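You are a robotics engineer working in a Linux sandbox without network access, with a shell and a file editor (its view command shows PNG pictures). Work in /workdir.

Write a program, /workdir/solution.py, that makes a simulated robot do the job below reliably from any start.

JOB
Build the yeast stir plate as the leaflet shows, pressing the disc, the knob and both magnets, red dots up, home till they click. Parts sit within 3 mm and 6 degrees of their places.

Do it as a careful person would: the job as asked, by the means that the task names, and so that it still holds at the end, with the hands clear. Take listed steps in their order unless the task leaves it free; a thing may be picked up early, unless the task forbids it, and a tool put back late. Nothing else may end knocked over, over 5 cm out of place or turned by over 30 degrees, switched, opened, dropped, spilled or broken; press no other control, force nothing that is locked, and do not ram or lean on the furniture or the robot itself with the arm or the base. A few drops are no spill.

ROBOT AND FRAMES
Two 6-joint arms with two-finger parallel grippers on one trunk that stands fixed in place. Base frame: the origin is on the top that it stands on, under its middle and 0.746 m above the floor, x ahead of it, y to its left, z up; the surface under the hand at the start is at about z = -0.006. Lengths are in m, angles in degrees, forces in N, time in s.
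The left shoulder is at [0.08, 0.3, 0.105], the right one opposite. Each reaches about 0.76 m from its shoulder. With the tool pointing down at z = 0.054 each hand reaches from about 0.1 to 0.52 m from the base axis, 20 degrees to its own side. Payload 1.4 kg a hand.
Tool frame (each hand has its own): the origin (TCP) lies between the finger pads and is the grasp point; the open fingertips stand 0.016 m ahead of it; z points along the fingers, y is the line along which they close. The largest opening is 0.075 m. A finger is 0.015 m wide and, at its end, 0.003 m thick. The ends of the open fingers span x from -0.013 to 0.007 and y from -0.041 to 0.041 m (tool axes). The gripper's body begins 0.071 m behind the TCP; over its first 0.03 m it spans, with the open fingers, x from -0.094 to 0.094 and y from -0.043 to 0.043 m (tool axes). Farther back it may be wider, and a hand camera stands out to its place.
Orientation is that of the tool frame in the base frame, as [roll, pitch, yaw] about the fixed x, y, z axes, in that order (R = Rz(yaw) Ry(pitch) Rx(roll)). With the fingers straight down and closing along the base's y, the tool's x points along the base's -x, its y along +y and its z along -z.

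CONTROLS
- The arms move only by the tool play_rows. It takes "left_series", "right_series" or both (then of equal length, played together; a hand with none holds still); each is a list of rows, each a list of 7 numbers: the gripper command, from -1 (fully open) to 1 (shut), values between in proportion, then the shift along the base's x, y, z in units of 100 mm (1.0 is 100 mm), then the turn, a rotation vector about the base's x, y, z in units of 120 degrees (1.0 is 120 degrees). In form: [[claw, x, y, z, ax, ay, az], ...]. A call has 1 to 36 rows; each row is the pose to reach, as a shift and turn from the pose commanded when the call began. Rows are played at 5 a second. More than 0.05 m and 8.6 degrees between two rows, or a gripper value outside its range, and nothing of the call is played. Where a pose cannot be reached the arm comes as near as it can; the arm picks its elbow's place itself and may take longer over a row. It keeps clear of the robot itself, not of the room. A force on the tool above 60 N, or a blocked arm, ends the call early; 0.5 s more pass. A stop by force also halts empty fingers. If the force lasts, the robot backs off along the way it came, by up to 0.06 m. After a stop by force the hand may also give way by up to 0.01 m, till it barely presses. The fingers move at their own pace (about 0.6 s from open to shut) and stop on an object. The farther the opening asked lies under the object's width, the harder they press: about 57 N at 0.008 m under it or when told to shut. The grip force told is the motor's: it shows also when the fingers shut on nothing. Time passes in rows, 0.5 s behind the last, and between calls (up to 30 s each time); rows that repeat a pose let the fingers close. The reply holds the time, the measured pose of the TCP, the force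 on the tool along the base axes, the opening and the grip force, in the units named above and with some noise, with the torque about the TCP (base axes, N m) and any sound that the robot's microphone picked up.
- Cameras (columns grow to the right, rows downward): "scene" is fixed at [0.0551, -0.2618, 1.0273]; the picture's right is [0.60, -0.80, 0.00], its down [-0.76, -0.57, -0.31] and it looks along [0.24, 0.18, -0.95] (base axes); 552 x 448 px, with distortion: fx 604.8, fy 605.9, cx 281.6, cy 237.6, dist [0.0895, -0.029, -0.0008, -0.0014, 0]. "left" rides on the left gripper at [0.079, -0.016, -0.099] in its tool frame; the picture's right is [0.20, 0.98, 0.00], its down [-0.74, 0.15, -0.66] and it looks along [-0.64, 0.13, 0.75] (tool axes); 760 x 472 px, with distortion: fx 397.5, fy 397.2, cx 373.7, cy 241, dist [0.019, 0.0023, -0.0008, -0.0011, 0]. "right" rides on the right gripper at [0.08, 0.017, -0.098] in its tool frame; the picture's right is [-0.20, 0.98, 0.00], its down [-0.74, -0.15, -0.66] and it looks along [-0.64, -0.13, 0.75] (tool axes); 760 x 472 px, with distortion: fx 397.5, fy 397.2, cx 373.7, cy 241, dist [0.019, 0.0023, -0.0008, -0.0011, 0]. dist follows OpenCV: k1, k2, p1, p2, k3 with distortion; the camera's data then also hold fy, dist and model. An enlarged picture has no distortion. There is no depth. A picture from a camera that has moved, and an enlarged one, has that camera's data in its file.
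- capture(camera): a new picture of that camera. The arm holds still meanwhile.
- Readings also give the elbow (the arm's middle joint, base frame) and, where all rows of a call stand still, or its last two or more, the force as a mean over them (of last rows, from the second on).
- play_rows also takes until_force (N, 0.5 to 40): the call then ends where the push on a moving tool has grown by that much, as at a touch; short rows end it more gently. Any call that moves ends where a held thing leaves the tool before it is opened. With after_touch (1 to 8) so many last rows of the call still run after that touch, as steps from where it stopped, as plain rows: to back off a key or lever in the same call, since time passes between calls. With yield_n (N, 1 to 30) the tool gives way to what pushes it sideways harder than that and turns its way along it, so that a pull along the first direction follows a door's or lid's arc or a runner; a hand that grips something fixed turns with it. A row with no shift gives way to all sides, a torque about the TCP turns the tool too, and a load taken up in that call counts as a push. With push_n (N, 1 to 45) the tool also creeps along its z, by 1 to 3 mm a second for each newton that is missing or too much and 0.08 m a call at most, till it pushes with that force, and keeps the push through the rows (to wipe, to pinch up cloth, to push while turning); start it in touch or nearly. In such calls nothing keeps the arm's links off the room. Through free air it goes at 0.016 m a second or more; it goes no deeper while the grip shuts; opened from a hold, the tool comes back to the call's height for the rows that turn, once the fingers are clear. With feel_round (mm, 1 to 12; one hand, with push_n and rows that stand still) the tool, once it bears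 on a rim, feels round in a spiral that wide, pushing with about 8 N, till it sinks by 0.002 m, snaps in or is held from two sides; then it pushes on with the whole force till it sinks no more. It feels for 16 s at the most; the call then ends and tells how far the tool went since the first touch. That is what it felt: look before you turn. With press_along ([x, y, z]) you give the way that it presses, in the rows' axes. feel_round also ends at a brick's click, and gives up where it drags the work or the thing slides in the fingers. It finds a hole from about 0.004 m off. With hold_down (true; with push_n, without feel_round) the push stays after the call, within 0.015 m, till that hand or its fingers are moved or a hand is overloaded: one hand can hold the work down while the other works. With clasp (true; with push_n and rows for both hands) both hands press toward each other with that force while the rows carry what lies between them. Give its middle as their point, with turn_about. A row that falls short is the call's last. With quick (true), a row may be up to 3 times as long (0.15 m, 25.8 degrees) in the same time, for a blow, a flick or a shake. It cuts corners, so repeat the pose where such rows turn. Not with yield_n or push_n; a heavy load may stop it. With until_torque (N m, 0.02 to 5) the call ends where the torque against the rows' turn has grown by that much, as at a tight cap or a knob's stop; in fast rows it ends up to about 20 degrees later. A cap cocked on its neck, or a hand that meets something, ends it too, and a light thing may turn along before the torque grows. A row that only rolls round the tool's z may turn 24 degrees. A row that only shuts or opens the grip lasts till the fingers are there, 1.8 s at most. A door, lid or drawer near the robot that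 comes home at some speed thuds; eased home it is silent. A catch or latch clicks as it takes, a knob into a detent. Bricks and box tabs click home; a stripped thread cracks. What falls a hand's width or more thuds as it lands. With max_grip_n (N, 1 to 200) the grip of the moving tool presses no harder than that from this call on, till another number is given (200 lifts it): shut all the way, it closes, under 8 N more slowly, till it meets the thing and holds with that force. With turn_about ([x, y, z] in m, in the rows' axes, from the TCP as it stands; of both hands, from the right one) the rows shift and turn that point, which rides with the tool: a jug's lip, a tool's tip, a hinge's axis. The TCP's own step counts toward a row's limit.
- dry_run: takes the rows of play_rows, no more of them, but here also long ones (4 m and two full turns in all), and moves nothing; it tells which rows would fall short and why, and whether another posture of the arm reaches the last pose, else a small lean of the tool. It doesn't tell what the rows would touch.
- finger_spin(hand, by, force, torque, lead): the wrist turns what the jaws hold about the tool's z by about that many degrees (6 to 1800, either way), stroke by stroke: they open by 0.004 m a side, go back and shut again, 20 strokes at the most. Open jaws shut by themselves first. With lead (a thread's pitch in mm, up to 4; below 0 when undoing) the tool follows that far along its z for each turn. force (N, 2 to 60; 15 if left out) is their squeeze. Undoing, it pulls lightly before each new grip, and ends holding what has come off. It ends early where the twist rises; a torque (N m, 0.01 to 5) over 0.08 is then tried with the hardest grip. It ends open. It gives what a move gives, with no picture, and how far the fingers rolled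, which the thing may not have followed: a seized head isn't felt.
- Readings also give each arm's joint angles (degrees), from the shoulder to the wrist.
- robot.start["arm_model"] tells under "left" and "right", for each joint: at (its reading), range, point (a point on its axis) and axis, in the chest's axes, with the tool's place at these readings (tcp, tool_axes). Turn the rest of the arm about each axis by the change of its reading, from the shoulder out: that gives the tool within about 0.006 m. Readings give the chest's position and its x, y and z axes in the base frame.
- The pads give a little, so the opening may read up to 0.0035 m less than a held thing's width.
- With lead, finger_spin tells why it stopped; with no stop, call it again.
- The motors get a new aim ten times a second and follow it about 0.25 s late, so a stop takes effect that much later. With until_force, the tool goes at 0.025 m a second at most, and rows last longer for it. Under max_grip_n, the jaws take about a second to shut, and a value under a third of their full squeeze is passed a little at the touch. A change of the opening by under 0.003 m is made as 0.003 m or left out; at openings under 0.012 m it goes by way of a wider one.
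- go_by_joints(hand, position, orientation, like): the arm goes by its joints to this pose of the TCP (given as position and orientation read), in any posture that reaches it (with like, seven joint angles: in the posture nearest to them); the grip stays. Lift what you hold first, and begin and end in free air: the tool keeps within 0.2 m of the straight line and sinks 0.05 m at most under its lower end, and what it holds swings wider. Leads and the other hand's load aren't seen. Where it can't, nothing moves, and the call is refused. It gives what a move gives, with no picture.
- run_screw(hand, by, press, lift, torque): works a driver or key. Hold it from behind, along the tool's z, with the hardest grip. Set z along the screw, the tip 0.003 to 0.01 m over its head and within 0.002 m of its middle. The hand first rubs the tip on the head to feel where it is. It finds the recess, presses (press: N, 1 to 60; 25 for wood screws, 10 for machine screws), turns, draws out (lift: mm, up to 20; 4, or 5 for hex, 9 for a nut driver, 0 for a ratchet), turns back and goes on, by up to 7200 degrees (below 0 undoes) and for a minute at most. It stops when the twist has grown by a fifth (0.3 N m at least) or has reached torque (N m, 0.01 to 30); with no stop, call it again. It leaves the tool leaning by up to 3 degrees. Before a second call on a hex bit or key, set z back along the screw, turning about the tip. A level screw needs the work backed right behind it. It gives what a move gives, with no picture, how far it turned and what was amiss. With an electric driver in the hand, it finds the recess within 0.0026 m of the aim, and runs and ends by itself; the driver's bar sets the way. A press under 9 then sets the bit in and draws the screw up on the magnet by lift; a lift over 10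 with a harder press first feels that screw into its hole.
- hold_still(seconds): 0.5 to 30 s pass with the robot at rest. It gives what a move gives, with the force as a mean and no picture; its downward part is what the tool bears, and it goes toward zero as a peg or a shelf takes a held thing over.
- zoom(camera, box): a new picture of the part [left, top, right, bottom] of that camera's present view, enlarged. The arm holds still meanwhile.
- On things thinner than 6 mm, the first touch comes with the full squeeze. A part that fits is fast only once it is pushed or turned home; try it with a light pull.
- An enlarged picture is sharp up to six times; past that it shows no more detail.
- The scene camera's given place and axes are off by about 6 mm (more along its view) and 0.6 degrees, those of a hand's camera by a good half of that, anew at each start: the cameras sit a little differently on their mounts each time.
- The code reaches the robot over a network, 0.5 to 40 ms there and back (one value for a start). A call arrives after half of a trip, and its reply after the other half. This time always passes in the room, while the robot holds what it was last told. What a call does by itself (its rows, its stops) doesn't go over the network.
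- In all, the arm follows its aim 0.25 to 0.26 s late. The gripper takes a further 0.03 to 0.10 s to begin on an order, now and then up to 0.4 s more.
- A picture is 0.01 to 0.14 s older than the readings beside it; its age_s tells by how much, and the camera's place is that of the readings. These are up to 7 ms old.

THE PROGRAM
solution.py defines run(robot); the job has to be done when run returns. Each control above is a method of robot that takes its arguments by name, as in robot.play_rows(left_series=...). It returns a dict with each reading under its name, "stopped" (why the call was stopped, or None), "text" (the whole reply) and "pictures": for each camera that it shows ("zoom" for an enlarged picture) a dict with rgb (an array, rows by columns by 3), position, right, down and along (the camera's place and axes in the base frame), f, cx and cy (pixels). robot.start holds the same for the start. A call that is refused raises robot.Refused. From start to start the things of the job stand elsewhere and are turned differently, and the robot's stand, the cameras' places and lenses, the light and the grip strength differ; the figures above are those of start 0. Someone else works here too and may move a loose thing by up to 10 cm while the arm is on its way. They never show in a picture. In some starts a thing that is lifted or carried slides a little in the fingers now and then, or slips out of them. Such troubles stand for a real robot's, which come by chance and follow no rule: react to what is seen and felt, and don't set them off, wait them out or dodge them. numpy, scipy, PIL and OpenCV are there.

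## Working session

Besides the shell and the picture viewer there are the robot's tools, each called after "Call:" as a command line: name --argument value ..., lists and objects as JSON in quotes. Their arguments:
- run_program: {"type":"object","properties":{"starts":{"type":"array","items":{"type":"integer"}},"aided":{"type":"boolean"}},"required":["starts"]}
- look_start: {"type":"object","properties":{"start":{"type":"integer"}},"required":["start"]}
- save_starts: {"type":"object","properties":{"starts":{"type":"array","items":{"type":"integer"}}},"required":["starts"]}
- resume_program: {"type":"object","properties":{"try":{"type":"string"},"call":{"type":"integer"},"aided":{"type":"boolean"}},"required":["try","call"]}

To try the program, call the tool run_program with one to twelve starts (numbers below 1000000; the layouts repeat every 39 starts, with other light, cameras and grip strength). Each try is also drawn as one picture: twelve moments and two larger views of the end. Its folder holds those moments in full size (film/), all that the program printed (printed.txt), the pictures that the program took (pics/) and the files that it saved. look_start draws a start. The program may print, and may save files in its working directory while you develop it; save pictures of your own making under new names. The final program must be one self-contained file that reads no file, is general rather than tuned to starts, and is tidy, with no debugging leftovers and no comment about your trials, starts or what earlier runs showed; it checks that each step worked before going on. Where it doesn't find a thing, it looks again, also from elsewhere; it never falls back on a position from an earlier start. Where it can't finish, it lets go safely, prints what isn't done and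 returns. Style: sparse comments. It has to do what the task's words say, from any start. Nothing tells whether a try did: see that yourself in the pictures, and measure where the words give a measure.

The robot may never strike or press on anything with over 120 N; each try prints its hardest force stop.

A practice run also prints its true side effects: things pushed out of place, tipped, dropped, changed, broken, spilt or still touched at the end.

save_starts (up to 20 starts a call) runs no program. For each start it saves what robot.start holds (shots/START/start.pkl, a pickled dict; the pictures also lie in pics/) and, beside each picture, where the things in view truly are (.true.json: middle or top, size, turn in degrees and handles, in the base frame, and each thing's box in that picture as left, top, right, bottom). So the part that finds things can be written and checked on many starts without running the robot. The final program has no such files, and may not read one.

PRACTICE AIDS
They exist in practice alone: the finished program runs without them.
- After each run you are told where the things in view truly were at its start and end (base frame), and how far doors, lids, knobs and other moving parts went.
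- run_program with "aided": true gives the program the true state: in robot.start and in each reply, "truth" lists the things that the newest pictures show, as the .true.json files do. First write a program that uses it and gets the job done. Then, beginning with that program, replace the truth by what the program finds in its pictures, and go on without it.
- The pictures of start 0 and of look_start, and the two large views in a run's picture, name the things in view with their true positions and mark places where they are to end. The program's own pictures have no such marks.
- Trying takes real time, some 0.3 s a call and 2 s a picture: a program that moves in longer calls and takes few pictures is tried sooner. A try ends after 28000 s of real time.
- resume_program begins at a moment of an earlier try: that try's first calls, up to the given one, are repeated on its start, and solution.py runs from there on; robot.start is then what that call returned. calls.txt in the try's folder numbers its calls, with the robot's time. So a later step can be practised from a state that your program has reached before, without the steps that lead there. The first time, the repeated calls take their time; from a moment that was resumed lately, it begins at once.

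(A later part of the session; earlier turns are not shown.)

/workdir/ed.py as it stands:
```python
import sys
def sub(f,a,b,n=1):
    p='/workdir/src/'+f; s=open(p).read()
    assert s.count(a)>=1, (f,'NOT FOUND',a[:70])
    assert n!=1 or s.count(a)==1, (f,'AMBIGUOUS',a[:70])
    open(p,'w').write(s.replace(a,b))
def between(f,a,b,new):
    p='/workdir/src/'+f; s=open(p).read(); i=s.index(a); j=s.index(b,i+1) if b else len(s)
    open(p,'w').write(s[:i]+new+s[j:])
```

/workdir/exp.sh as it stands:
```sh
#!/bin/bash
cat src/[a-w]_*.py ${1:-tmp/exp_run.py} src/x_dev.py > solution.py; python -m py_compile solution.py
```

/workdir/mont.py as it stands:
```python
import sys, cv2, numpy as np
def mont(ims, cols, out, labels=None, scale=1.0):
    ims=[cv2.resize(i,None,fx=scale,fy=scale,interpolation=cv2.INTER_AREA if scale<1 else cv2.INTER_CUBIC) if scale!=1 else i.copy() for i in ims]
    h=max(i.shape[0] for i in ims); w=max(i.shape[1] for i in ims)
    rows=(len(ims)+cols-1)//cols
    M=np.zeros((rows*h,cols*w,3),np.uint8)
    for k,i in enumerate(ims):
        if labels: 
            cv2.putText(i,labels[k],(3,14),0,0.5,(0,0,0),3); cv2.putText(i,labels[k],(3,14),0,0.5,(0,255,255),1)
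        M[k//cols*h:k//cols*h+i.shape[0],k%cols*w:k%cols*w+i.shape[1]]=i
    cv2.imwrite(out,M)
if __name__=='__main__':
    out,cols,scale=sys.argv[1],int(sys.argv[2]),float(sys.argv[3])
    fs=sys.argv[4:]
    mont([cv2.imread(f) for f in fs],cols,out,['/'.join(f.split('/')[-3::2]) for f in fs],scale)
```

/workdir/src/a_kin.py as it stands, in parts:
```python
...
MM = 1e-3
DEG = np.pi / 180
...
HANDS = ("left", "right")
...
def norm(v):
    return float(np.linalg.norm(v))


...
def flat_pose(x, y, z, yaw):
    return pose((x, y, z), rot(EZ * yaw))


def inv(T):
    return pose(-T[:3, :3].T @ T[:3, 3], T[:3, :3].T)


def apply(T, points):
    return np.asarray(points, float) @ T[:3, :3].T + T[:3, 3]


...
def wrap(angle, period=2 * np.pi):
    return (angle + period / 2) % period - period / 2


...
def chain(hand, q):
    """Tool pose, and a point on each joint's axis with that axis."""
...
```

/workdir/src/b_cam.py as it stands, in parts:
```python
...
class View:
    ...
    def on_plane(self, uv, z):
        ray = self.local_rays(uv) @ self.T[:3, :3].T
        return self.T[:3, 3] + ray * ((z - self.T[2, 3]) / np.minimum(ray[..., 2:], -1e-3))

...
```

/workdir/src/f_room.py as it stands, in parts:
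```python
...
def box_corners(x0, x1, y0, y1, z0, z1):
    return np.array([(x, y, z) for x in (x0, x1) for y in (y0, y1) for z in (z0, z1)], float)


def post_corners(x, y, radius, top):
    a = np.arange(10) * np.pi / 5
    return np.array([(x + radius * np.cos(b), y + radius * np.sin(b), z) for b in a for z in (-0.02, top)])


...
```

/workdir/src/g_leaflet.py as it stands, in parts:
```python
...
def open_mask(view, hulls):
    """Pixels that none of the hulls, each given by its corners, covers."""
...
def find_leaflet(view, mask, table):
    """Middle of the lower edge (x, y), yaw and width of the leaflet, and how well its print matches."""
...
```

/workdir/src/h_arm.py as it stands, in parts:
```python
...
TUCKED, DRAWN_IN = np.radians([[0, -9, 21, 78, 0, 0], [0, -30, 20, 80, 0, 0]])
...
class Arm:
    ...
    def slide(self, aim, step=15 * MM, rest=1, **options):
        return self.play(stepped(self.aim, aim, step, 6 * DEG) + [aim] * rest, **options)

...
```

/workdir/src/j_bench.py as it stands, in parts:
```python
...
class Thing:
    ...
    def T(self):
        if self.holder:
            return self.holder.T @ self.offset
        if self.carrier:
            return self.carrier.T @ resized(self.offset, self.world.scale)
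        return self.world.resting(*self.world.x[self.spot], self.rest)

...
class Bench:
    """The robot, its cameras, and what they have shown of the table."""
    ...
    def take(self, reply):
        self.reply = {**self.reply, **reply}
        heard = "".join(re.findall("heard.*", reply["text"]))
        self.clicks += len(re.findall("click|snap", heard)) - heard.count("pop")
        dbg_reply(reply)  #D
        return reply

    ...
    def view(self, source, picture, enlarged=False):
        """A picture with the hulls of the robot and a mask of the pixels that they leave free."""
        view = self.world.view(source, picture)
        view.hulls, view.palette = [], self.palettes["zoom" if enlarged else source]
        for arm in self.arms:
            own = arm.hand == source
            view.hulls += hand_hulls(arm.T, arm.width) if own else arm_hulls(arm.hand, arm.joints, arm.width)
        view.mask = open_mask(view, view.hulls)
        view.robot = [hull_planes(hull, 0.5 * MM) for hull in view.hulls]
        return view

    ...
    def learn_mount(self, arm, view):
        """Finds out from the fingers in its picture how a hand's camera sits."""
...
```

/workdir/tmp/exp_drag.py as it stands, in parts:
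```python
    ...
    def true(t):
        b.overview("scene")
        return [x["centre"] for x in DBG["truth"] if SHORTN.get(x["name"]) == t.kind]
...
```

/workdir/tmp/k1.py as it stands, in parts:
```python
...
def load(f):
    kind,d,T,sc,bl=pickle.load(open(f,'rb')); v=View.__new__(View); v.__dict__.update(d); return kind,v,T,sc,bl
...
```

```bash
cd /workdir && ls runs/046_start25/pics | grep png | head -20 | tr '\n' ' '; d=runs/046_start25/pics; python mont.py tmp/m.jpg 2 1 $d/000_scene.png $d/$(ls $d | grep scene.png | sed -n 2p) $d/000_left.png $d/000_right.png; grep -h "leaflet " runs/04[0-6]_start*/out.txt | awk '{print $3, $NF}' | sort | awk '{a[$1]=a[$1]" "substr($2,1,4)} END{for(k in a) print k, a[k]}' | cut -c1-900; sed -n 1,25p src/g_leaflet.py; grep -n "leaflet" src/j_bench.py | grep "#D"; ls shots | tr '\n' ' '
```

```text
000_left.png 000_right.png 000_scene.png 004_scene.png 008_zoom.png 009_zoom.png 010_zoom.png 011_zoom.png 012_zoom.png 013_zoom.png 014_zoom.png 015_zoom.png 016_zoom.png 017_scene.png 018_scene.png 022_left.png 025_left.png 027_left.png 030_left.png 032_zoom.png scene  0.61 0.61 0.61 0.61 0.62 0.63 0.63 0.71 0.79 0.79 0.79 0.80 0.80 0.81 0.81 0.84 0.85 0.85 0.86 0.87 0.87 0.88 0.88 0.89 0.89 0.89 0.89 0.89 0.90 0.90 0.90 0.90 0.90 0.90 0.91 0.91 0.91 0.91 0.91 0.91 0.91 0.91 0.91 0.91 0.91 0.91 0.91 0.91 0.91 0.91 0.92 0.92 0.92 0.92 0.92 0.92 0.92 0.92 0.92 0.92 0.92 0.92 0.92 0.92 0.92 0.92 0.92 0.93 0.93 0.93 0.93 0.93 0.93 0.93 0.93 0.93 0.93 0.93 0.93 0.93 0.93 0.93 0.93 0.93 0.93 0.93 0.93 0.93 0.93 0.93 0.93 0.93 0.93 0.93 0.93 0.93 0.93 0.93 0.93 0.93 0.93 0.93 0.93 0.93 0.93 0.94 0.94 0.94 0.94 0.94 0.94 0.94 0.94 0.94 0.94 0.94 0.94 0.94 0.94 0.94 0.94 0.94 0.94 0.94 0.94 0.94 0.94 0.94 0.94 0.94 0.94 0.94 0.94 0.94 0.94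 0.94 0.94 0.94 0.94 0.94 0.94 0.94 0.94 0.94 0.94 0.94 0.94 0.94 0.94 0.94 0.94 0.94 0.94 0.94 0.94 0.94 0.94 0.94 0.94 0.94 0.94 0.94 0.94 0.94 0.94 0.94 0.94 0.94 0.94 0.94 0.94 0.94 0.94 0.94 0.94 0.94 0.94 0.94 0.9


# ------------------------------------------------------------- the leaflet

LEAFLET_PRINT = np.array([[int(c) for c in row] for row in """
    87778777888789999999 88888798988999899998 89898899989989898888 98449987999635785256 96359865697535765356
    98589666696666865567 79997799988999699999 96568997899788899999 75445886788646789999 65445875887656689989
    87778888887766888888 89997778888887668888 89985668888887668888 89963488888887458888 88887688877777557777
    """.split()], float)
LEAFLET_RUN, LEAFLET_RISE, LEAFLET_DEPTH = 0.39, 0.61, 0.458


def open_mask(view, hulls):
    """Pixels that none of the hulls, each given by its corners, covers."""
    mask = np.ones(view.rgb.shape[:2], np.uint8)
    for corners in hulls:
        ahead = corners[(corners - view.T[:3, 3]) @ view.T[:3, 2] > 0.01]
        if len(ahead) > 2:
            cv2.fillConvexPoly(mask, cv2.convexHull(view.project(ahead).astype(np.int32)), 0)
    return mask


class Fixture:
    """Something that stays put. It keeps its place in a picture as that picture's camera gets better known."""

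199:        dbg("leaflet", view.source, place, score)  #D
0 1 10 11 12 13 14 15 16 17 18 19 2 3 39 4 40 41 42 43 44 45 46 47 48 49 5 50 51 52 53 54 55 56 57 58 6 7 8 9 
```

View /workdir/tmp/m.jpg

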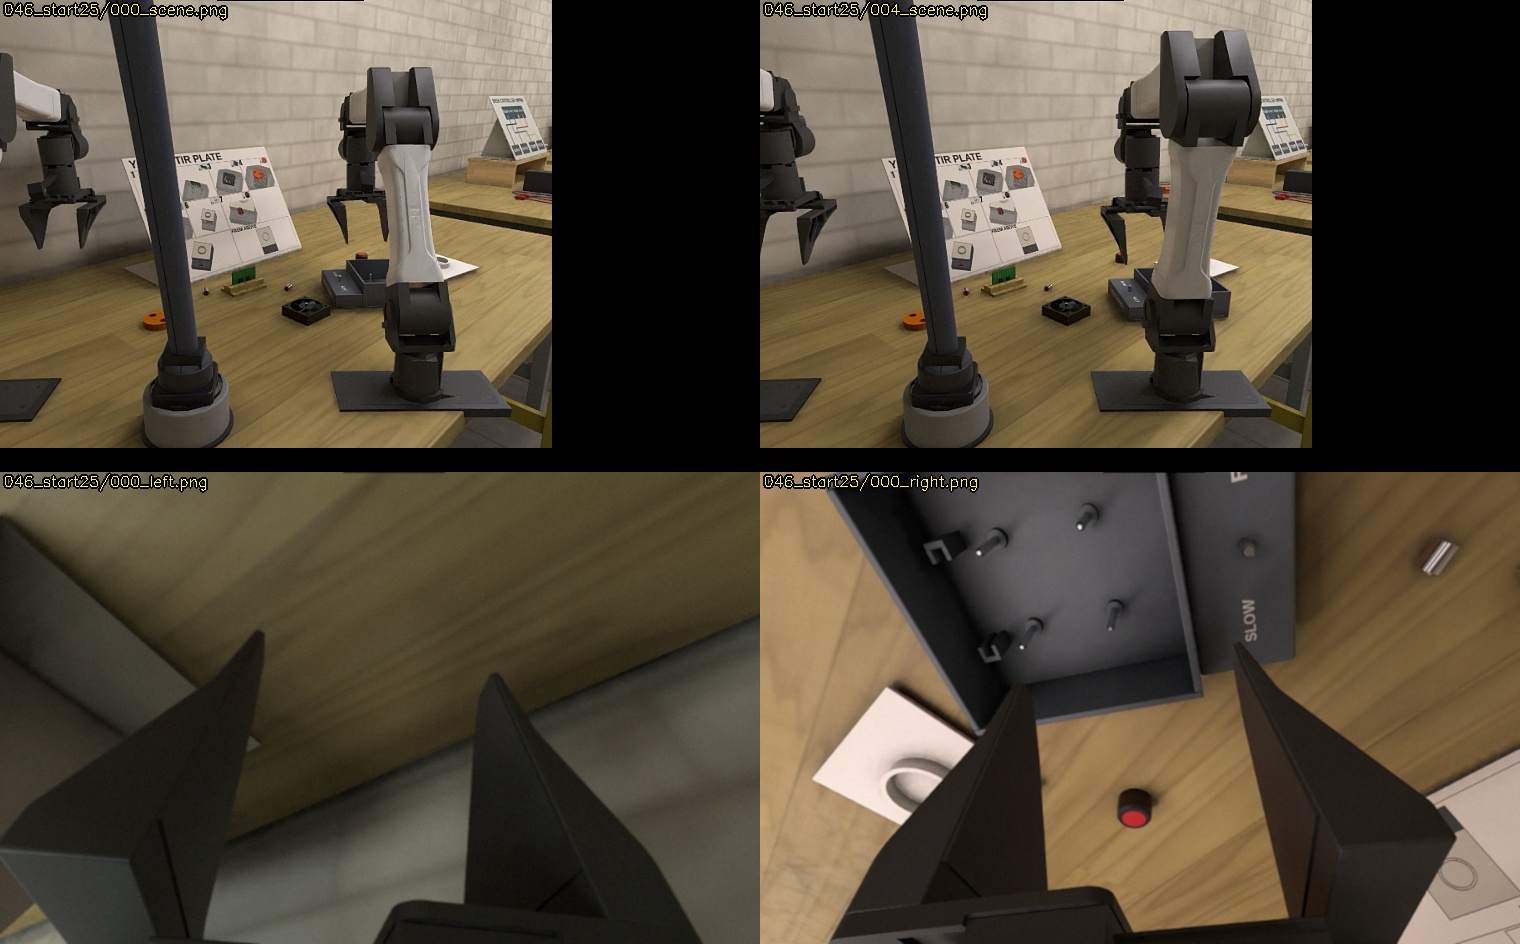

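```bash
cd /workdir && sed -n '/def stand_obstacles/,$p' src/f_room.py; sed -n '/def arm_hulls/,/^$/p' src/f_room.py; cat ds.py | head -60; cat py.sh; sed -n '/^class Palette/,/def cues/p' src/i_spot.py
```

```text
def stand_obstacles(T):
    """The arms' feet and the camera's pole."""
    pieces = [(post_corners(0, 0, 0.053, 0.06), 5), (post_corners(0, 0, 0.04, 0.6), 18)]
    for x, y, _ in ARM_BASE.values():
        plates = [box_corners(x - a, x + a, y - b, y + b, -0.02, z)
                  for a, b, z in ((0.045, 0.11, 0), (0.036, 0.1, 0.012))]
        pieces += [(np.vstack(plates), 1), (post_corners(x, y, 0.05, 0.15), 15)]
    return [Obstacle(apply(T, corners), margin * MM) for corners, margin in pieces]
def arm_hulls(hand, q, opening):
    """Corners of convex pieces round a whole arm."""
    T = chain(hand, q)[0]
    links, gripper = link_balls(hand, q), moved_balls(T, hand_balls(hand, opening))
    spikes = np.vstack([np.eye(3), -np.eye(3), unit(box_corners(-1, 1, -1, 1, -1, 1))]) * 1.15
    groups = [links[[0, 5]], links[[5, 6]], links[[6, 11]], links[11:], gripper[-7:-5], gripper[-5:]]
    return [(g[:, None, :3] + g[:, None, 3:] * spikes).reshape(-1, 3) for g in groups] \
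        + [np.vstack([gripper[:-16, :3], apply(T, box_corners(-0.092, 0.008, -0.065, 0.065, -0.08, -0.04))])]

from dev import *
import tr
def load(d):
    start,P,parked,hand,leaf=pickle.load(open(d+'/log.pkl','rb'))
    s=int(d.split('start')[1]);W=World(start)
    out=[]
    for src,p,r in [('scene',stitched(P),parked)]+hand:
        V=W.view(src,p);V.reply=r;out.append(V)
    return s,W,out,leaf,tr.truth(s%39)
DIRS=sorted(glob.glob('/workdir/runs/01[12]_*'))
#!/bin/bash
cd /workdir; export OMP_NUM_THREADS=1 OPENBLAS_NUM_THREADS=1; PYTHONPATH=/workdir:$PYTHONPATH python "$@"
class Palette:
    """What paper and the table's wood look like in one camera."""

    def __init__(self):
        self.paper, self.wood, self.paper_seen = np.array([0.06, -0.11]), None, 2000

    def learn(self, view, mask, leaflet, table):
        printed = 1 - open_mask(view, [leaflet])
        paper = log_colours(view.rgb[cv2.erode(mask & printed, np.ones((25, 25))) > 0])
        if len(paper) > self.paper_seen:
            self.paper_seen = len(paper)
            self.paper = np.median(paper[paper[:, 2] >= np.median(paper[:, 2]), :2], axis=0)
        points = table_grid(0.01, table)[5:50, 25:-25]
        uv = view.project(points)
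        bare = (sample(mask & (1 - printed), uv) > 0) & ((points - view.T[:3, 3]) @ view.T[:3, 2] > 0.05)
        if bare.sum() > 150:
            wood = log_colours(sample(view.rgb, uv)[bare])
            warmth = wood[:, 0] - wood[:, 1]
            self.wood = np.median(wood[warmth >= np.percentile(warmth, 35)], axis=0)

    def cues(self, view):
```

Call:
save_starts --starts '[20,21,22,23,24,25,26,59,60,61,62,63,64,65,103,142]'

```text
shots/20: start.pkl, pics/000_scene.true.json, pics/000_right.true.json, pics/000_left.true.json
shots/21: start.pkl, pics/000_scene.true.json, pics/000_right.true.json, pics/000_left.true.json
shots/22: start.pkl, pics/000_scene.true.json, pics/000_right.true.json, pics/000_left.true.json
shots/23: start.pkl, pics/000_scene.true.json, pics/000_right.true.json, pics/000_left.true.json
shots/24: start.pkl, pics/000_scene.true.json, pics/000_right.true.json, pics/000_left.true.json
shots/25: start.pkl, pics/000_scene.true.json, pics/000_right.true.json, pics/000_left.true.json
shots/26: start.pkl, pics/000_scene.true.json, pics/000_right.true.json, pics/000_left.true.json
shots/59: start.pkl, pics/000_scene.true.json, pics/000_right.true.json, pics/000_left.true.json
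shots/60: start.pkl, pics/000_scene.true.json, pics/000_right.true.json, pics/000_left.true.json
shots/61: start.pkl, pics/000_scene.true.json, pics/000_right.true.json, pics/000_left.true.json
shots/62: start.pkl, pics/000_scene.true.json, pics/000_right.true.json, pics/000_left.true.json
shots/63: start.pkl, pics/000_scene.true.json, pics/000_right.true.json, pics/000_left.true.json
shots/64: start.pkl, pics/000_scene.true.json, pics/000_right.true.json, pics/000_left.true.json
shots/65: start.pkl, pics/000_scene.true.json, pics/000_right.true.json, pics/000_left.true.json
shots/103: start.pkl, pics/000_scene.true.json, pics/000_right.true.json, pics/000_left.true.json
shots/142: start.pkl, pics/000_scene.true.json, pics/000_right.true.json, pics/000_left.true.json
```

```bash
cd /workdir && cat dev.py | head -20; nproc; cat > tmp/lf.py <<'EOF'
from dev import *
import json, multiprocessing as mp
class R:
    def __init__(s,st): s.start=st
def truth(s):
    for k in (s,s%39,s%39+39):
        for f in glob.glob(f'/workdir/shots/{k}/pics/*.true.json'):
            j=json.load(open(f)); j=j if isinstance(j,list) else j.get('things',j)
            for t in j:
                if t['name']=='leaflet': return t
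def one(s):
    st=pickle.load(open(f'/workdir/shots/{s}/start.pkl','rb'))
    b=Bench(R(st)); t=truth(s); out=f"{s:3d} cam {np.round(st['pictures']['scene']['position'],2)}"
    for src in ('scene','left','right'):
        v=b.view(src,st['pictures'][src])
        p,sc=find_leaflet(v,v.mask,b.world.table)
        c=apply(flat_pose(p[0],p[1],0,p[2]),[0,0.08,0])
        e=norm(c[:2]-t['centre'][:2])/MM if t else -1
        out+=f" | {src[0]} {sc:.2f} {'ok' if e<40 else '--'} {e:4.0f}"
        if src=='scene' and t: out+=f" yaw {wrap(p[2]/DEG-t['yaw'],360):4.0f} wall {-apply(inv(flat_pose(*t['centre'][:2],0,t['yaw']*DEG)),[0,0,0])[:2].round(2)}"
    return out
S=sorted(int(d.split('/')[-1]) for d in glob.glob('/workdir/shots/*'))
S.sort(key=lambda s:(s%39,s))
with mp.Pool(4) as P:
    for o in P.imap(one,S): print(o)
EOF
time ./py.sh tmp/lf.py
```

```text
import sys,glob,pickle,os
import numpy as np, cv2
from mont import mont
np.set_printoptions(precision=2,suppress=True,linewidth=170)
for f in sorted(glob.glob('/workdir/src/[a-w]_*.py')): exec(compile(open(f).read(),f,'exec'))
exec(compile(open('/workdir/src/x_dev.py').read(),'x_dev','exec')); DBG['out']=sys.stdout; DBG['save']=False
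def draw(view,items,blockers=(),crop=None,size=None,gamma=0.65):
    """items: (shape,T,scale). crop=True: around the first item"""
    im=(255*(view.rgb[...,::-1]/255.)**gamma).astype(np.uint8)
    x0=y0=0;k=1.0
    if crop:
        uv=view.project(apply(items[0][1],items[0][0].corners*items[0][2]))
        uv=np.clip(uv,0,view.size)
        c=(uv.min(0)+uv.max(0))/2;h=max((uv.max(0)-uv.min(0)).max()/2*crop,10)
        x0,y0=c-h;k=size/(2*h)
        im=cv2.warpAffine(im,np.array([[k,0,-k*x0],[0,k,-k*y0]]),(size,size),flags=cv2.INTER_CUBIC)
    im=np.ascontiguousarray(im)
    for j,(shape,T,scale) in enumerate(items):
        p=visible_edges(view,shape,T,scale,blockers)[0]
        for u in (view.project(p)-[x0,y0])*k:
2
  0 cam [ 0.06 -0.26  1.03] | s 0.93 ok   20 yaw   -0 wall [0.12 0.57] | l 0.35 --  150 | r 0.51 ok   37
 39 cam [ 0.07 -0.03  1.04] | s 0.95 ok   23 yaw   -0 wall [0.12 0.57] | l 0.34 --  527 | r 0.47 ok   36
  1 cam [-0.02  0.11  1.01] | s 0.96 ok   24 yaw   -1 wall [0.09 0.63] | l 0.35 ok   28 | r 0.41 --  303
 40 cam [0.06 0.03 1.05] | s 0.95 ok   32 yaw   -1 wall [0.09 0.63] | l 0.38 --  512 | r 0.41 --  292
  2 cam [-0.04 -0.06  0.95] | s 0.93 ok   13 yaw   -1 wall [-0.01  0.64] | l 0.37 --  474 | r 0.49 --  479
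 41 cam [-0.   -0.03  0.96] | s 0.97 ok   14 yaw   -1 wall [-0.01  0.64] | l 0.33 --  511 | r 0.47 --  471
  3 cam [ 0.09 -0.    1.02] | s 0.95 ok   17 yaw    0 wall [0.07 0.62] | l 0.37 --  401 | r 0.38 --   62
 42 cam [ 0.01 -0.19  0.98] | s 0.96 ok   23 yaw    0 wall [0.07 0.62] | l 0.38 --  186 | r 0.40 --   63
  4 cam [0.02 0.39 0.94] | s 0.95 ok    8 yaw   -1 wall [0.13 0.62] | l 0.38 --  625 | r 0.42 --  135
 43 cam [-0.06  0.76  0.39] | s 0.92 ok   38 yaw    0 wall [0.13 0.62] | l 0.37 --  630 | r 0.41 --  197
  5 cam [-0.2  -0.37  1.33] | s 0.95 ok   21 yaw   -0 wall [-0.    0.62] | l 0.46 --  728 | r 0.51 ok   35
 44 cam [-0.11 -0.28  1.38] | s 0.95 ok   14 yaw   -0 wall [-0.    0.62] | l 0.42 --  734 | r 0.50 ok   31
  6 cam [ 0.33 -0.36  0.97] | s 0.84 ok   14 yaw   -1 wall [0.37 0.44] | l 0.55 ok   18 | r 0.47 --  593
 45 cam [-0.19 -0.24  0.71] | s 0.61 ok   15 yaw   -1 wall [0.37 0.44] | l 0.49 ok    5 | r 0.49 --  650
  7 cam [ 0.08 -0.13  1.06] | s 0.93 ok    8 yaw   -0 wall [0.1  0.63] | l 0.45 --  276 | r 0.45 --  310
 46 cam [-0.02 -0.12  1.03] | s 0.96 ok    5 yaw   -1 wall [0.1  0.63] | l 0.48 --   43 | r 0.49 --  305
  8 cam [0.87 0.97 0.43] | s 0.85 ok   25 yaw    0 wall [-0.38  0.42] | l 0.41 --  694 | r 0.45 --  305
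 47 cam [0.66 0.99 0.62] | s 0.74 ok   22 yaw   -1 wall [-0.38  0.42] | l 0.48 --  642 | r 0.44 --  309
  9 cam [ 0.12 -0.26  0.98] | s 0.96 ok   17 yaw   -1 wall [0.39 0.4 ] | l 0.48 --  451 | r 0.43 --  330
 48 cam [ 0.11 -0.24  0.98] | s 0.94 ok   22 yaw   -0 wall [0.39 0.4 ] | l 0.46 --  461 | r 0.44 --  315
 10 cam [ 0.04 -0.41  1.03] | s 0.93 ok   27 yaw   -0 wall [0.29 0.54] | l 0.35 --  656 | r 0.52 ok   14
 49 cam [-0.47  0.39  0.42] | s 0.92 ok   38 yaw    0 wall [0.29 0.54] | l 0.31 --  511 | r 0.51 ok   19
 11 cam [0.05 0.06 0.99] | s 0.94 ok   26 yaw   -0 wall [0.14 0.64] | l 0.35 --  486 | r 0.46 ok   38
 50 cam [-0.24  0.41  0.61] | s 0.94 ok   10 yaw   -1 wall [0.14 0.64] | l 0.36 --  485 | r 0.47 --  152
 12 cam [-0.12 -0.04  1.4 ] | s 0.96 ok   22 yaw    0 wall [0.05 0.62] | l 0.38 --   48 | r 0.43 --  395
 51 cam [-0.01 -0.17  1.07] | s 0.95 ok   21 yaw    0 wall [0.05 0.62] | l 0.37 ok   38 | r 0.44 --  393
 13 cam [ 0.48 -0.25  1.06] | s 0.95 ok   23 yaw   -1 wall [0.55 0.35] | l 0.55 ok   32 | r 0.51 --  594
 52 cam [ 0.57 -0.24  1.05] | s 0.93 ok   15 yaw   -1 wall [0.55 0.35] | l 0.53 --   79 | r 0.48 --  532
 14 cam [0.06 0.03 1.06] | s 0.92 ok   32 yaw    0 wall [0.04 0.63] | l 0.47 --  714 | r 0.71 ok   34
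 53 cam [0.13 0.03 1.07] | s 0.92 ok   21 yaw    1 wall [0.04 0.63] | l 0.42 --  713 | r 0.67 ok   28
 15 cam [-0.04  0.    1.04] | s 0.90 ok   24 yaw   -0 wall [0.08 0.58] | l 0.38 --   54 | r 0.48 ok    9
 54 cam [ 0.   -0.06  1.05] | s 0.91 ok   17 yaw    0 wall [0.08 0.58] | l 0.36 --  157 | r 0.49 ok   22
 16 cam [0.07 0.02 1.06] | s 0.96 ok    5 yaw   -0 wall [0.12 0.63] | l 0.42 --  421 | r 0.39 --  191
 55 cam [ 0.04 -0.32  1.02] | s 0.95 ok   14 yaw   -1 wall [0.12 0.63] | l 0.43 --  414 | r 0.38 --  195
 17 cam [-0.2   0.28  0.88] | s 0.96 ok   18 yaw    0 wall [0.13 0.58] | l 0.40 --   41 | r 0.39 --  398
 56 cam [-0.34  0.25  0.8 ] | s 0.96 ok   25 yaw   -0 wall [0.13 0.58] | l 0.40 --   48 | r 0.39 --  405
 18 cam [ 0.39 -0.2   1.03] | s 0.79 ok   19 yaw   -0 wall [0.58 0.34] | l 0.61 --   87 | r 0.41 --  662
 57 cam [ 0.32 -0.21  1.01] | s 0.90 ok    6 yaw   -1 wall [0.58 0.34] | l 0.63 --   82 | r 0.42 --  653
 19 cam [-0.   -0.17  1.06] | s 0.96 ok   13 yaw   -1 wall [0.28 0.52] | l 0.38 --  519 | r 0.53 ok   35
 58 cam [-0.13 -0.17  1.39] | s 0.95 ok    7 yaw   -0 wall [0.28 0.52] | l 0.39 --  518 | r 0.49 ok   25
 20 cam [-0.29  0.36  0.73] | s 0.91 ok   23 yaw   -1 wall [0.14 0.6 ] | l 0.40 --  148 | r 0.44 --  176
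 59 cam [-0.33  0.41  0.64] | s 0.95 ok    8 yaw   -0 wall [0.14 0.6 ] | l 0.37 --  119 | r 0.45 --  192
 21 cam [-0.14  0.22  0.88] | s 0.94 ok   12 yaw   -0 wall [0.3  0.54] | l 0.43 --  631 | r 0.42 --  360
 60 cam [-0.36  0.24  0.65] | s 0.95 ok   11 yaw   -1 wall [0.3  0.54] | l 0.45 --  603 | r 0.41 --  348
 22 cam [-0.21 -0.16  0.9 ] | s 0.94 ok   19 yaw   -0 wall [0.46 0.33] | l 0.54 --  541 | r 0.41 --  256
 61 cam [-0.47  0.12  0.45] | s 0.85 ok   40 yaw    0 wall [0.46 0.33] | l 0.53 --  542 | r 0.42 --  263
 23 cam [-0.88 -0.62  0.59] | s 0.80 ok    9 yaw    1 wall [-0.06  0.62] | l 0.44 --  671 | r 0.58 ok    3
 62 cam [-0.99 -0.77  1.16] | s 0.74 ok   11 yaw   -0 wall [-0.06  0.62] | l 0.36 --  352 | r 0.53 ok    4
 24 cam [-0.12 -0.06  1.06] | s 0.89 ok   30 yaw   -1 wall [-0.08  0.59] | l 0.39 --  530 | r 0.46 ok   28
 63 cam [-0.05 -0.02  1.08] | s 0.91 ok   32 yaw   -0 wall [-0.08  0.59] | l 0.40 --  516 | r 0.49 --   49
 25 cam [-0.51 -0.09  0.39] | s 0.61 --  348 yaw -108 wall [0.4  0.46] | l 0.50 --  518 | r 0.45 --  558
 64 cam [ 0.16 -0.47  1.06] | s 0.94 ok   21 yaw   -1 wall [0.4  0.46] | l 0.47 --  519 | r 0.40 --  555
103 cam [ 0.59 -1.12  0.35] | s 0.87 ok   36 yaw    0 wall [0.4  0.46] | l 0.48 --  517 | r 0.43 --  545
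142 cam [ 0.36 -1.13  0.38] | s 0.91 ok   37 yaw    0 wall [0.4  0.46] | l 0.47 --  516 | r 0.48 --  558
 26 cam [-0.09  0.08  1.05] | s 0.95 ok   29 yaw    1 wall [0.13 0.62] | l 0.40 --  640 | r 0.58 ok   33
 65 cam [0.03 0.11 1.07] | s 0.96 ok   31 yaw   -1 wall [0.13 0.62] | l 0.44 --  644 | r 0.59 ok   31
real	2m47.972s
user	4m6.393s
sys	1m23.348s
```

```bash
cd /workdir && cat > tmp/e2.py <<'EOF'
from dev import *
class R:
    def __init__(s,st): s.start=st
ims=[]
for s in (23,62,45,61,22,5,47,8,0):
    st=pickle.load(open(f'/workdir/shots/{s}/start.pkl','rb'))
    b=Bench(R(st)); v=b.view('scene',st['pictures']['scene'])
    im=np.ascontiguousarray(v.rgb[...,::-1])
    for m,c in ((v.mask,(0,255,0)),(open_mask(v,[post_corners(0,0,0.04,0.6)]),(0,0,255)),(open_mask(v,[post_corners(0,0,0.03,0.9)]),(255,0,0))):
        cs,_=cv2.findContours(1-m,cv2.RETR_LIST,cv2.CHAIN_APPROX_NONE); cv2.drawContours(im,cs,-1,c,1)
    cv2.imwrite(f'tmp/p{s}.png',im); ims.append(f'tmp/p{s}.png')
os.system('python mont.py tmp/m.jpg 3 0.8 '+' '.join(ims))
EOF
./py.sh tmp/e2.py; sed -n '/def post_corners/,/^$/p' src/*.py; cat tmp/exp_run.py | head -30
```

```text
def post_corners(x, y, radius, top):
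    a = np.arange(10) * np.pi / 5
    return np.array([(x + radius * np.cos(b), y + radius * np.sin(b), z) for b in a for z in (-0.02, top)])



DROPS = {"fan": 2, "top": 1}
_play = Arm.play
_follow = Arm.follow
def follow(self, T, opening):
    k = self.load and self.load.kind
    case = self.bench.case
    if DROPS.get(k) and self.load.rest is UPRIGHT and norm((T[:3, 3] - case.T[:3, 3])[:2]) < 0.08:
        DROPS[k] -= 1
        rng = np.random.default_rng(int(abs(self.read[0, 3]) * 1e7) % 1000)
        d = rng.uniform(0.01, 0.11) if k != "top" else rng.uniform(0.05, 0.13)
        def play(aims, **o):
            del self.play
            aims = [U for a, b in zip([self.aim] + aims, aims) for U in stepped(a, b, 15 * MM, 8 * DEG)]
            n = next((i for i, a in enumerate(aims) if norm((a[:3, 3] - aims[-1][:3, 3] + T[:3, 3] - case.T[:3, 3])[:2]) < d), len(aims) - 1)
            self.play(aims[:n + 1])
            self.set_opening(OPEN); self.rise(0.04); self.set_opening(0)
            dbg("DROPPED", k, d); dbg_truth(self.bench, k)
            return "dropped"
        self.play = play
    _follow(self, T, opening)
Arm.follow = follow
```

View /workdir/tmp/m.jpg

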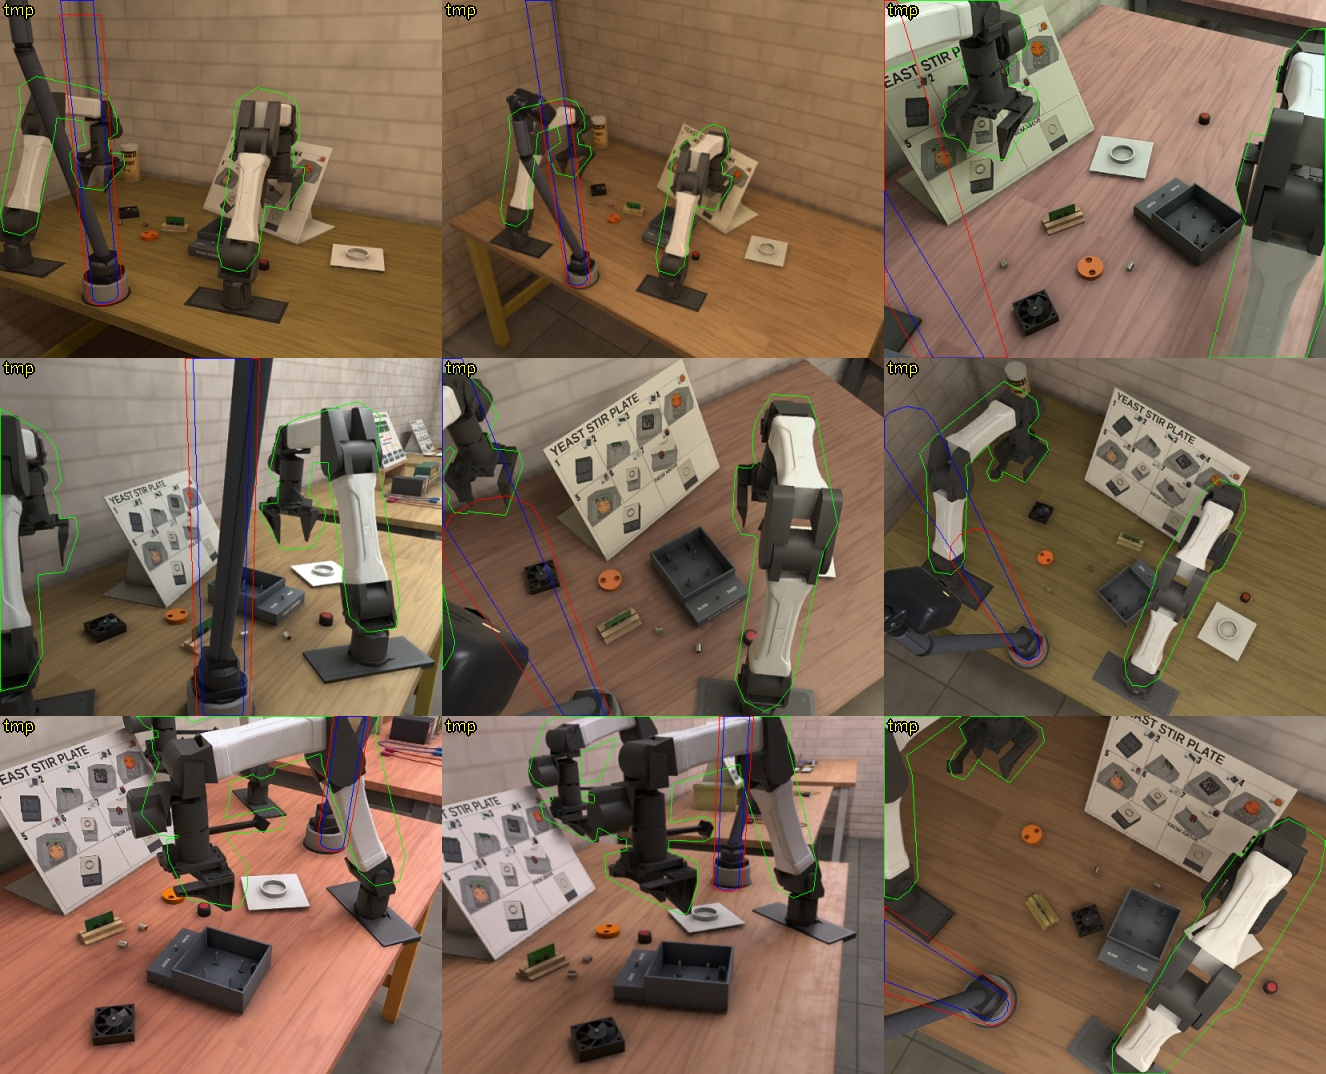

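```bash
cd /workdir && cat > tmp/e2.py <<'EOF'
from dev import *
class R:
    def __init__(s,st): s.start=st
def V(s):
    st=pickle.load(open(f'/workdir/shots/{s}/start.pkl','rb'))
    return Bench(R(st)).view('scene',st['pictures']['scene'])
for s,uv in ((23,(30,69)),(23,(126,315)),(62,(103,187)),(62,(110,119)),(5,(26,365)),(5,(45,300))):
    v=V(s); p=v.on_plane(np.array([uv],float),-1)[0]; c=v.T[:3,3]; d=p-c
    print(s,uv,(c+d*(-c[1]/d[1])).round(3))
ims=[]
def mast_hulls():
    foot, bend, head = (np.array([x, 0, z]) + r * box_corners(-1, 1, -1, 1, -1, 1) for x, z, r in ((0.0, 0.07, 0.03), (-0.17, 0.52, 0.03), (-0.16, 0.63, 0.06)))
    return [np.vstack([foot,bend]),np.vstack([bend,head])]
for s in (23,62,25,61,22,5):
    v=V(s); im=np.ascontiguousarray(v.rgb[...,::-1])
    cs,_=cv2.findContours(1-open_mask(v,mast_hulls()),cv2.RETR_LIST,cv2.CHAIN_APPROX_NONE); cv2.drawContours(im,cs,-1,(0,255,0),1)
    cv2.imwrite(f'tmp/p{s}.png',im); ims.append(f'tmp/p{s}.png')
os.system('python mont.py tmp/m.jpg 3 0.7 '+' '.join(ims))
EOF
./py.sh tmp/e2.py
```

```text
23 (30, 69) [-0.17  0.    0.53]
23 (126, 315) [-0.01  0.    0.1 ]
62 (103, 187) [-0.14  0.    0.55]
62 (110, 119) [-0.09  0.    0.67]
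5 (26, 365) [-0.18  0.    0.58]
5 (45, 300) [-0.11  0.    0.64]
```

View /workdir/tmp/m.jpg

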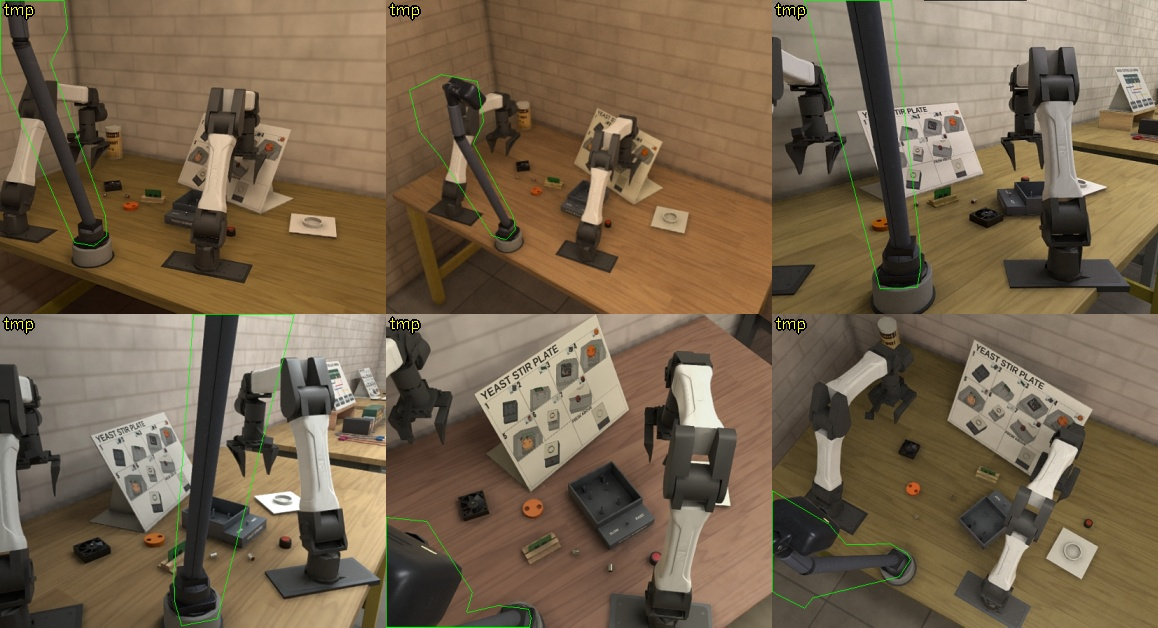

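```bash
cd /workdir && cat runs/045_start161/pics/000_scene.json | cut -c1-200; echo; cat > tmp/e1.py <<'EOF'
from ed import *
sub('f_room.py','''def stand_obstacles(T):''','''def mast_hulls(eye):
    """Corners of convex pieces round the leaning mast and its head, unless the eye sits on it."""
    foot, bend, head = (np.array([x, 0, z]) + size * box_corners(-1, 1, -1, 1, -1, 1)
                        for x, z, size in ((-0.012, 0.11, 0.024), (-0.17, 0.53, 0.024), (-0.145, 0.64, 0.055)))
    return [np.vstack([foot, bend]), np.vstack([bend, head])] if norm(eye - head.mean(0)) > 0.15 else []


def stand_obstacles(T):''')
sub('j_bench.py','''        view.hulls, view.palette = [], self.palettes["zoom" if enlarged else source]
''','''        view.palette = self.palettes["zoom" if enlarged else source]
        view.hulls = mast_hulls(view.T[:3, 3]) if source == "scene" else []
''')
EOF
./py.sh tmp/e1.py; grep -n "\.hulls" src/*.py | cut -c1-150; cat > tmp/exp_look.py <<'EOF'


def run(robot):
    bench = Bench(robot); log = [("start", src, robot.start["pictures"][src], dict(bench.reply, pictures=None)) for src in bench.lenses]
    for arm in bench.arms:
        bench.learn_mount(arm, bench.view(arm.hand, robot.start["pictures"][arm.hand]))
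    PEEK = np.radians([0, -30, 20, 62, 0, 0])
    for name, fold, inward in (("A", TUCKED, 0), ("B", DRAWN_IN, 0), ("C", DRAWN_IN, 30), ("D", PEEK, 35), ("E", PEEK, 10), ("F", DRAWN_IN, 0), ("G", DRAWN_IN, -30)):
        for arm, sign in zip(bench.arms, (-1, 1)):
            arm.slide(chain(arm.hand, [sign * inward * DEG, *fold[1:]])[0], 35 * MM)
        if name != "F":
            for src in bench.lenses:
                r = bench.take(robot.capture(camera=src))
                log.append((name, src, r["pictures"][src], dict(bench.reply, pictures=None)))
    pickle.dump((robot.start, log), open("look.pkl", "wb"))
EOF
./exp.sh tmp/exp_look.py; cat > tmp/e2.py <<'EOF'
from dev import *
for d in sorted(glob.glob('/workdir/shots/*'),key=lambda d:int(d.split('/')[-1])%39):
    st=pickle.load(open(d+'/start.pkl','rb'))
    a=[st[h+'_joint angles'][0] for h in HANDS]; p=[st[h+'_position'] for h in HANDS]
    if max(map(abs,a))>2 or max(abs(q[0]-0.396)+abs(q[2]-0.12) for q in p)>0.02: print(d,a,p)
for q in (TUCKED,DRAWN_IN,np.radians([0,-30,20,62,0,0])): print(chain('left',q)[0][:3,3])
EOF
./py.sh tmp/e2.py
```

```text
{"position": [-0.1023, -0.0219, 0.6164], "right": [-0.3546, -0.935, 0.0], "down": [-0.8549, 0.3242, -0.4049], "along": [0.3786, -0.1436, -0.9143], "f": 218.7, "cx": 281.6, "cy": 237.6, "fy": 219.1, "d

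src/j_bench.py:141:        view.hulls = mast_hulls(view.T[:3, 3]) if source == "scene" else []
src/j_bench.py:144:            view.hulls += hand_hulls(arm.T, arm.width) if own else arm_hulls(arm.hand, arm.joints, arm.width)
src/j_bench.py:145:        view.mask = open_mask(view, view.hulls)
src/j_bench.py:146:        view.robot = [hull_planes(hull, 0.5 * MM) for hull in view.hulls]
/workdir/shots/6 [12.0, 0.4] [[0.3879, 0.2203, 0.1196], [0.3978, -0.2969, 0.1193]]
/workdir/shots/45 [12.0, 0.4] [[0.388, 0.2204, 0.1195], [0.398, -0.2968, 0.1191]]
/workdir/shots/8 [0.4, 11.3] [[0.3978, 0.2972, 0.1233], [0.2986, -0.2429, 0.1255]]
/workdir/shots/47 [0.3, 11.2] [[0.3976, 0.2972, 0.1235], [0.2985, -0.243, 0.1253]]
/workdir/shots/9 [0.5, 0.4] [[0.3051, 0.298, 0.1168], [0.3984, -0.297, 0.1197]]
/workdir/shots/48 [0.2, 0.4] [[0.3043, 0.2991, 0.1164], [0.3982, -0.2969, 0.1199]]
/workdir/shots/13 [12.0, 0.3] [[0.3881, 0.2206, 0.1242], [0.3975, -0.2975, 0.1191]]
/workdir/shots/52 [12.0, 0.3] [[0.3882, 0.2204, 0.1242], [0.3975, -0.2977, 0.1192]]
/workdir/shots/57 [12.0, 0.3] [[0.388, 0.2206, 0.1151], [0.396, -0.2971, 0.1222]]
/workdir/shots/18 [12.0, 0.3] [[0.3882, 0.2206, 0.1151], [0.3958, -0.2972, 0.122]]
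[0.25 0.3  0.13]
[0.22 0.3  0.19]
[0.29 0.3  0.22]
```

```bash
cd /workdir && sed -i 's/    PEEK = np/    first = {arm: arm.joints[0] for arm in bench.arms}\n    PEEK = np/; s/\[sign \* inward \* DEG/[first[arm] + sign * inward * DEG/' tmp/exp_look.py && ./exp.sh tmp/exp_look.py
```

```text
(no output)
```

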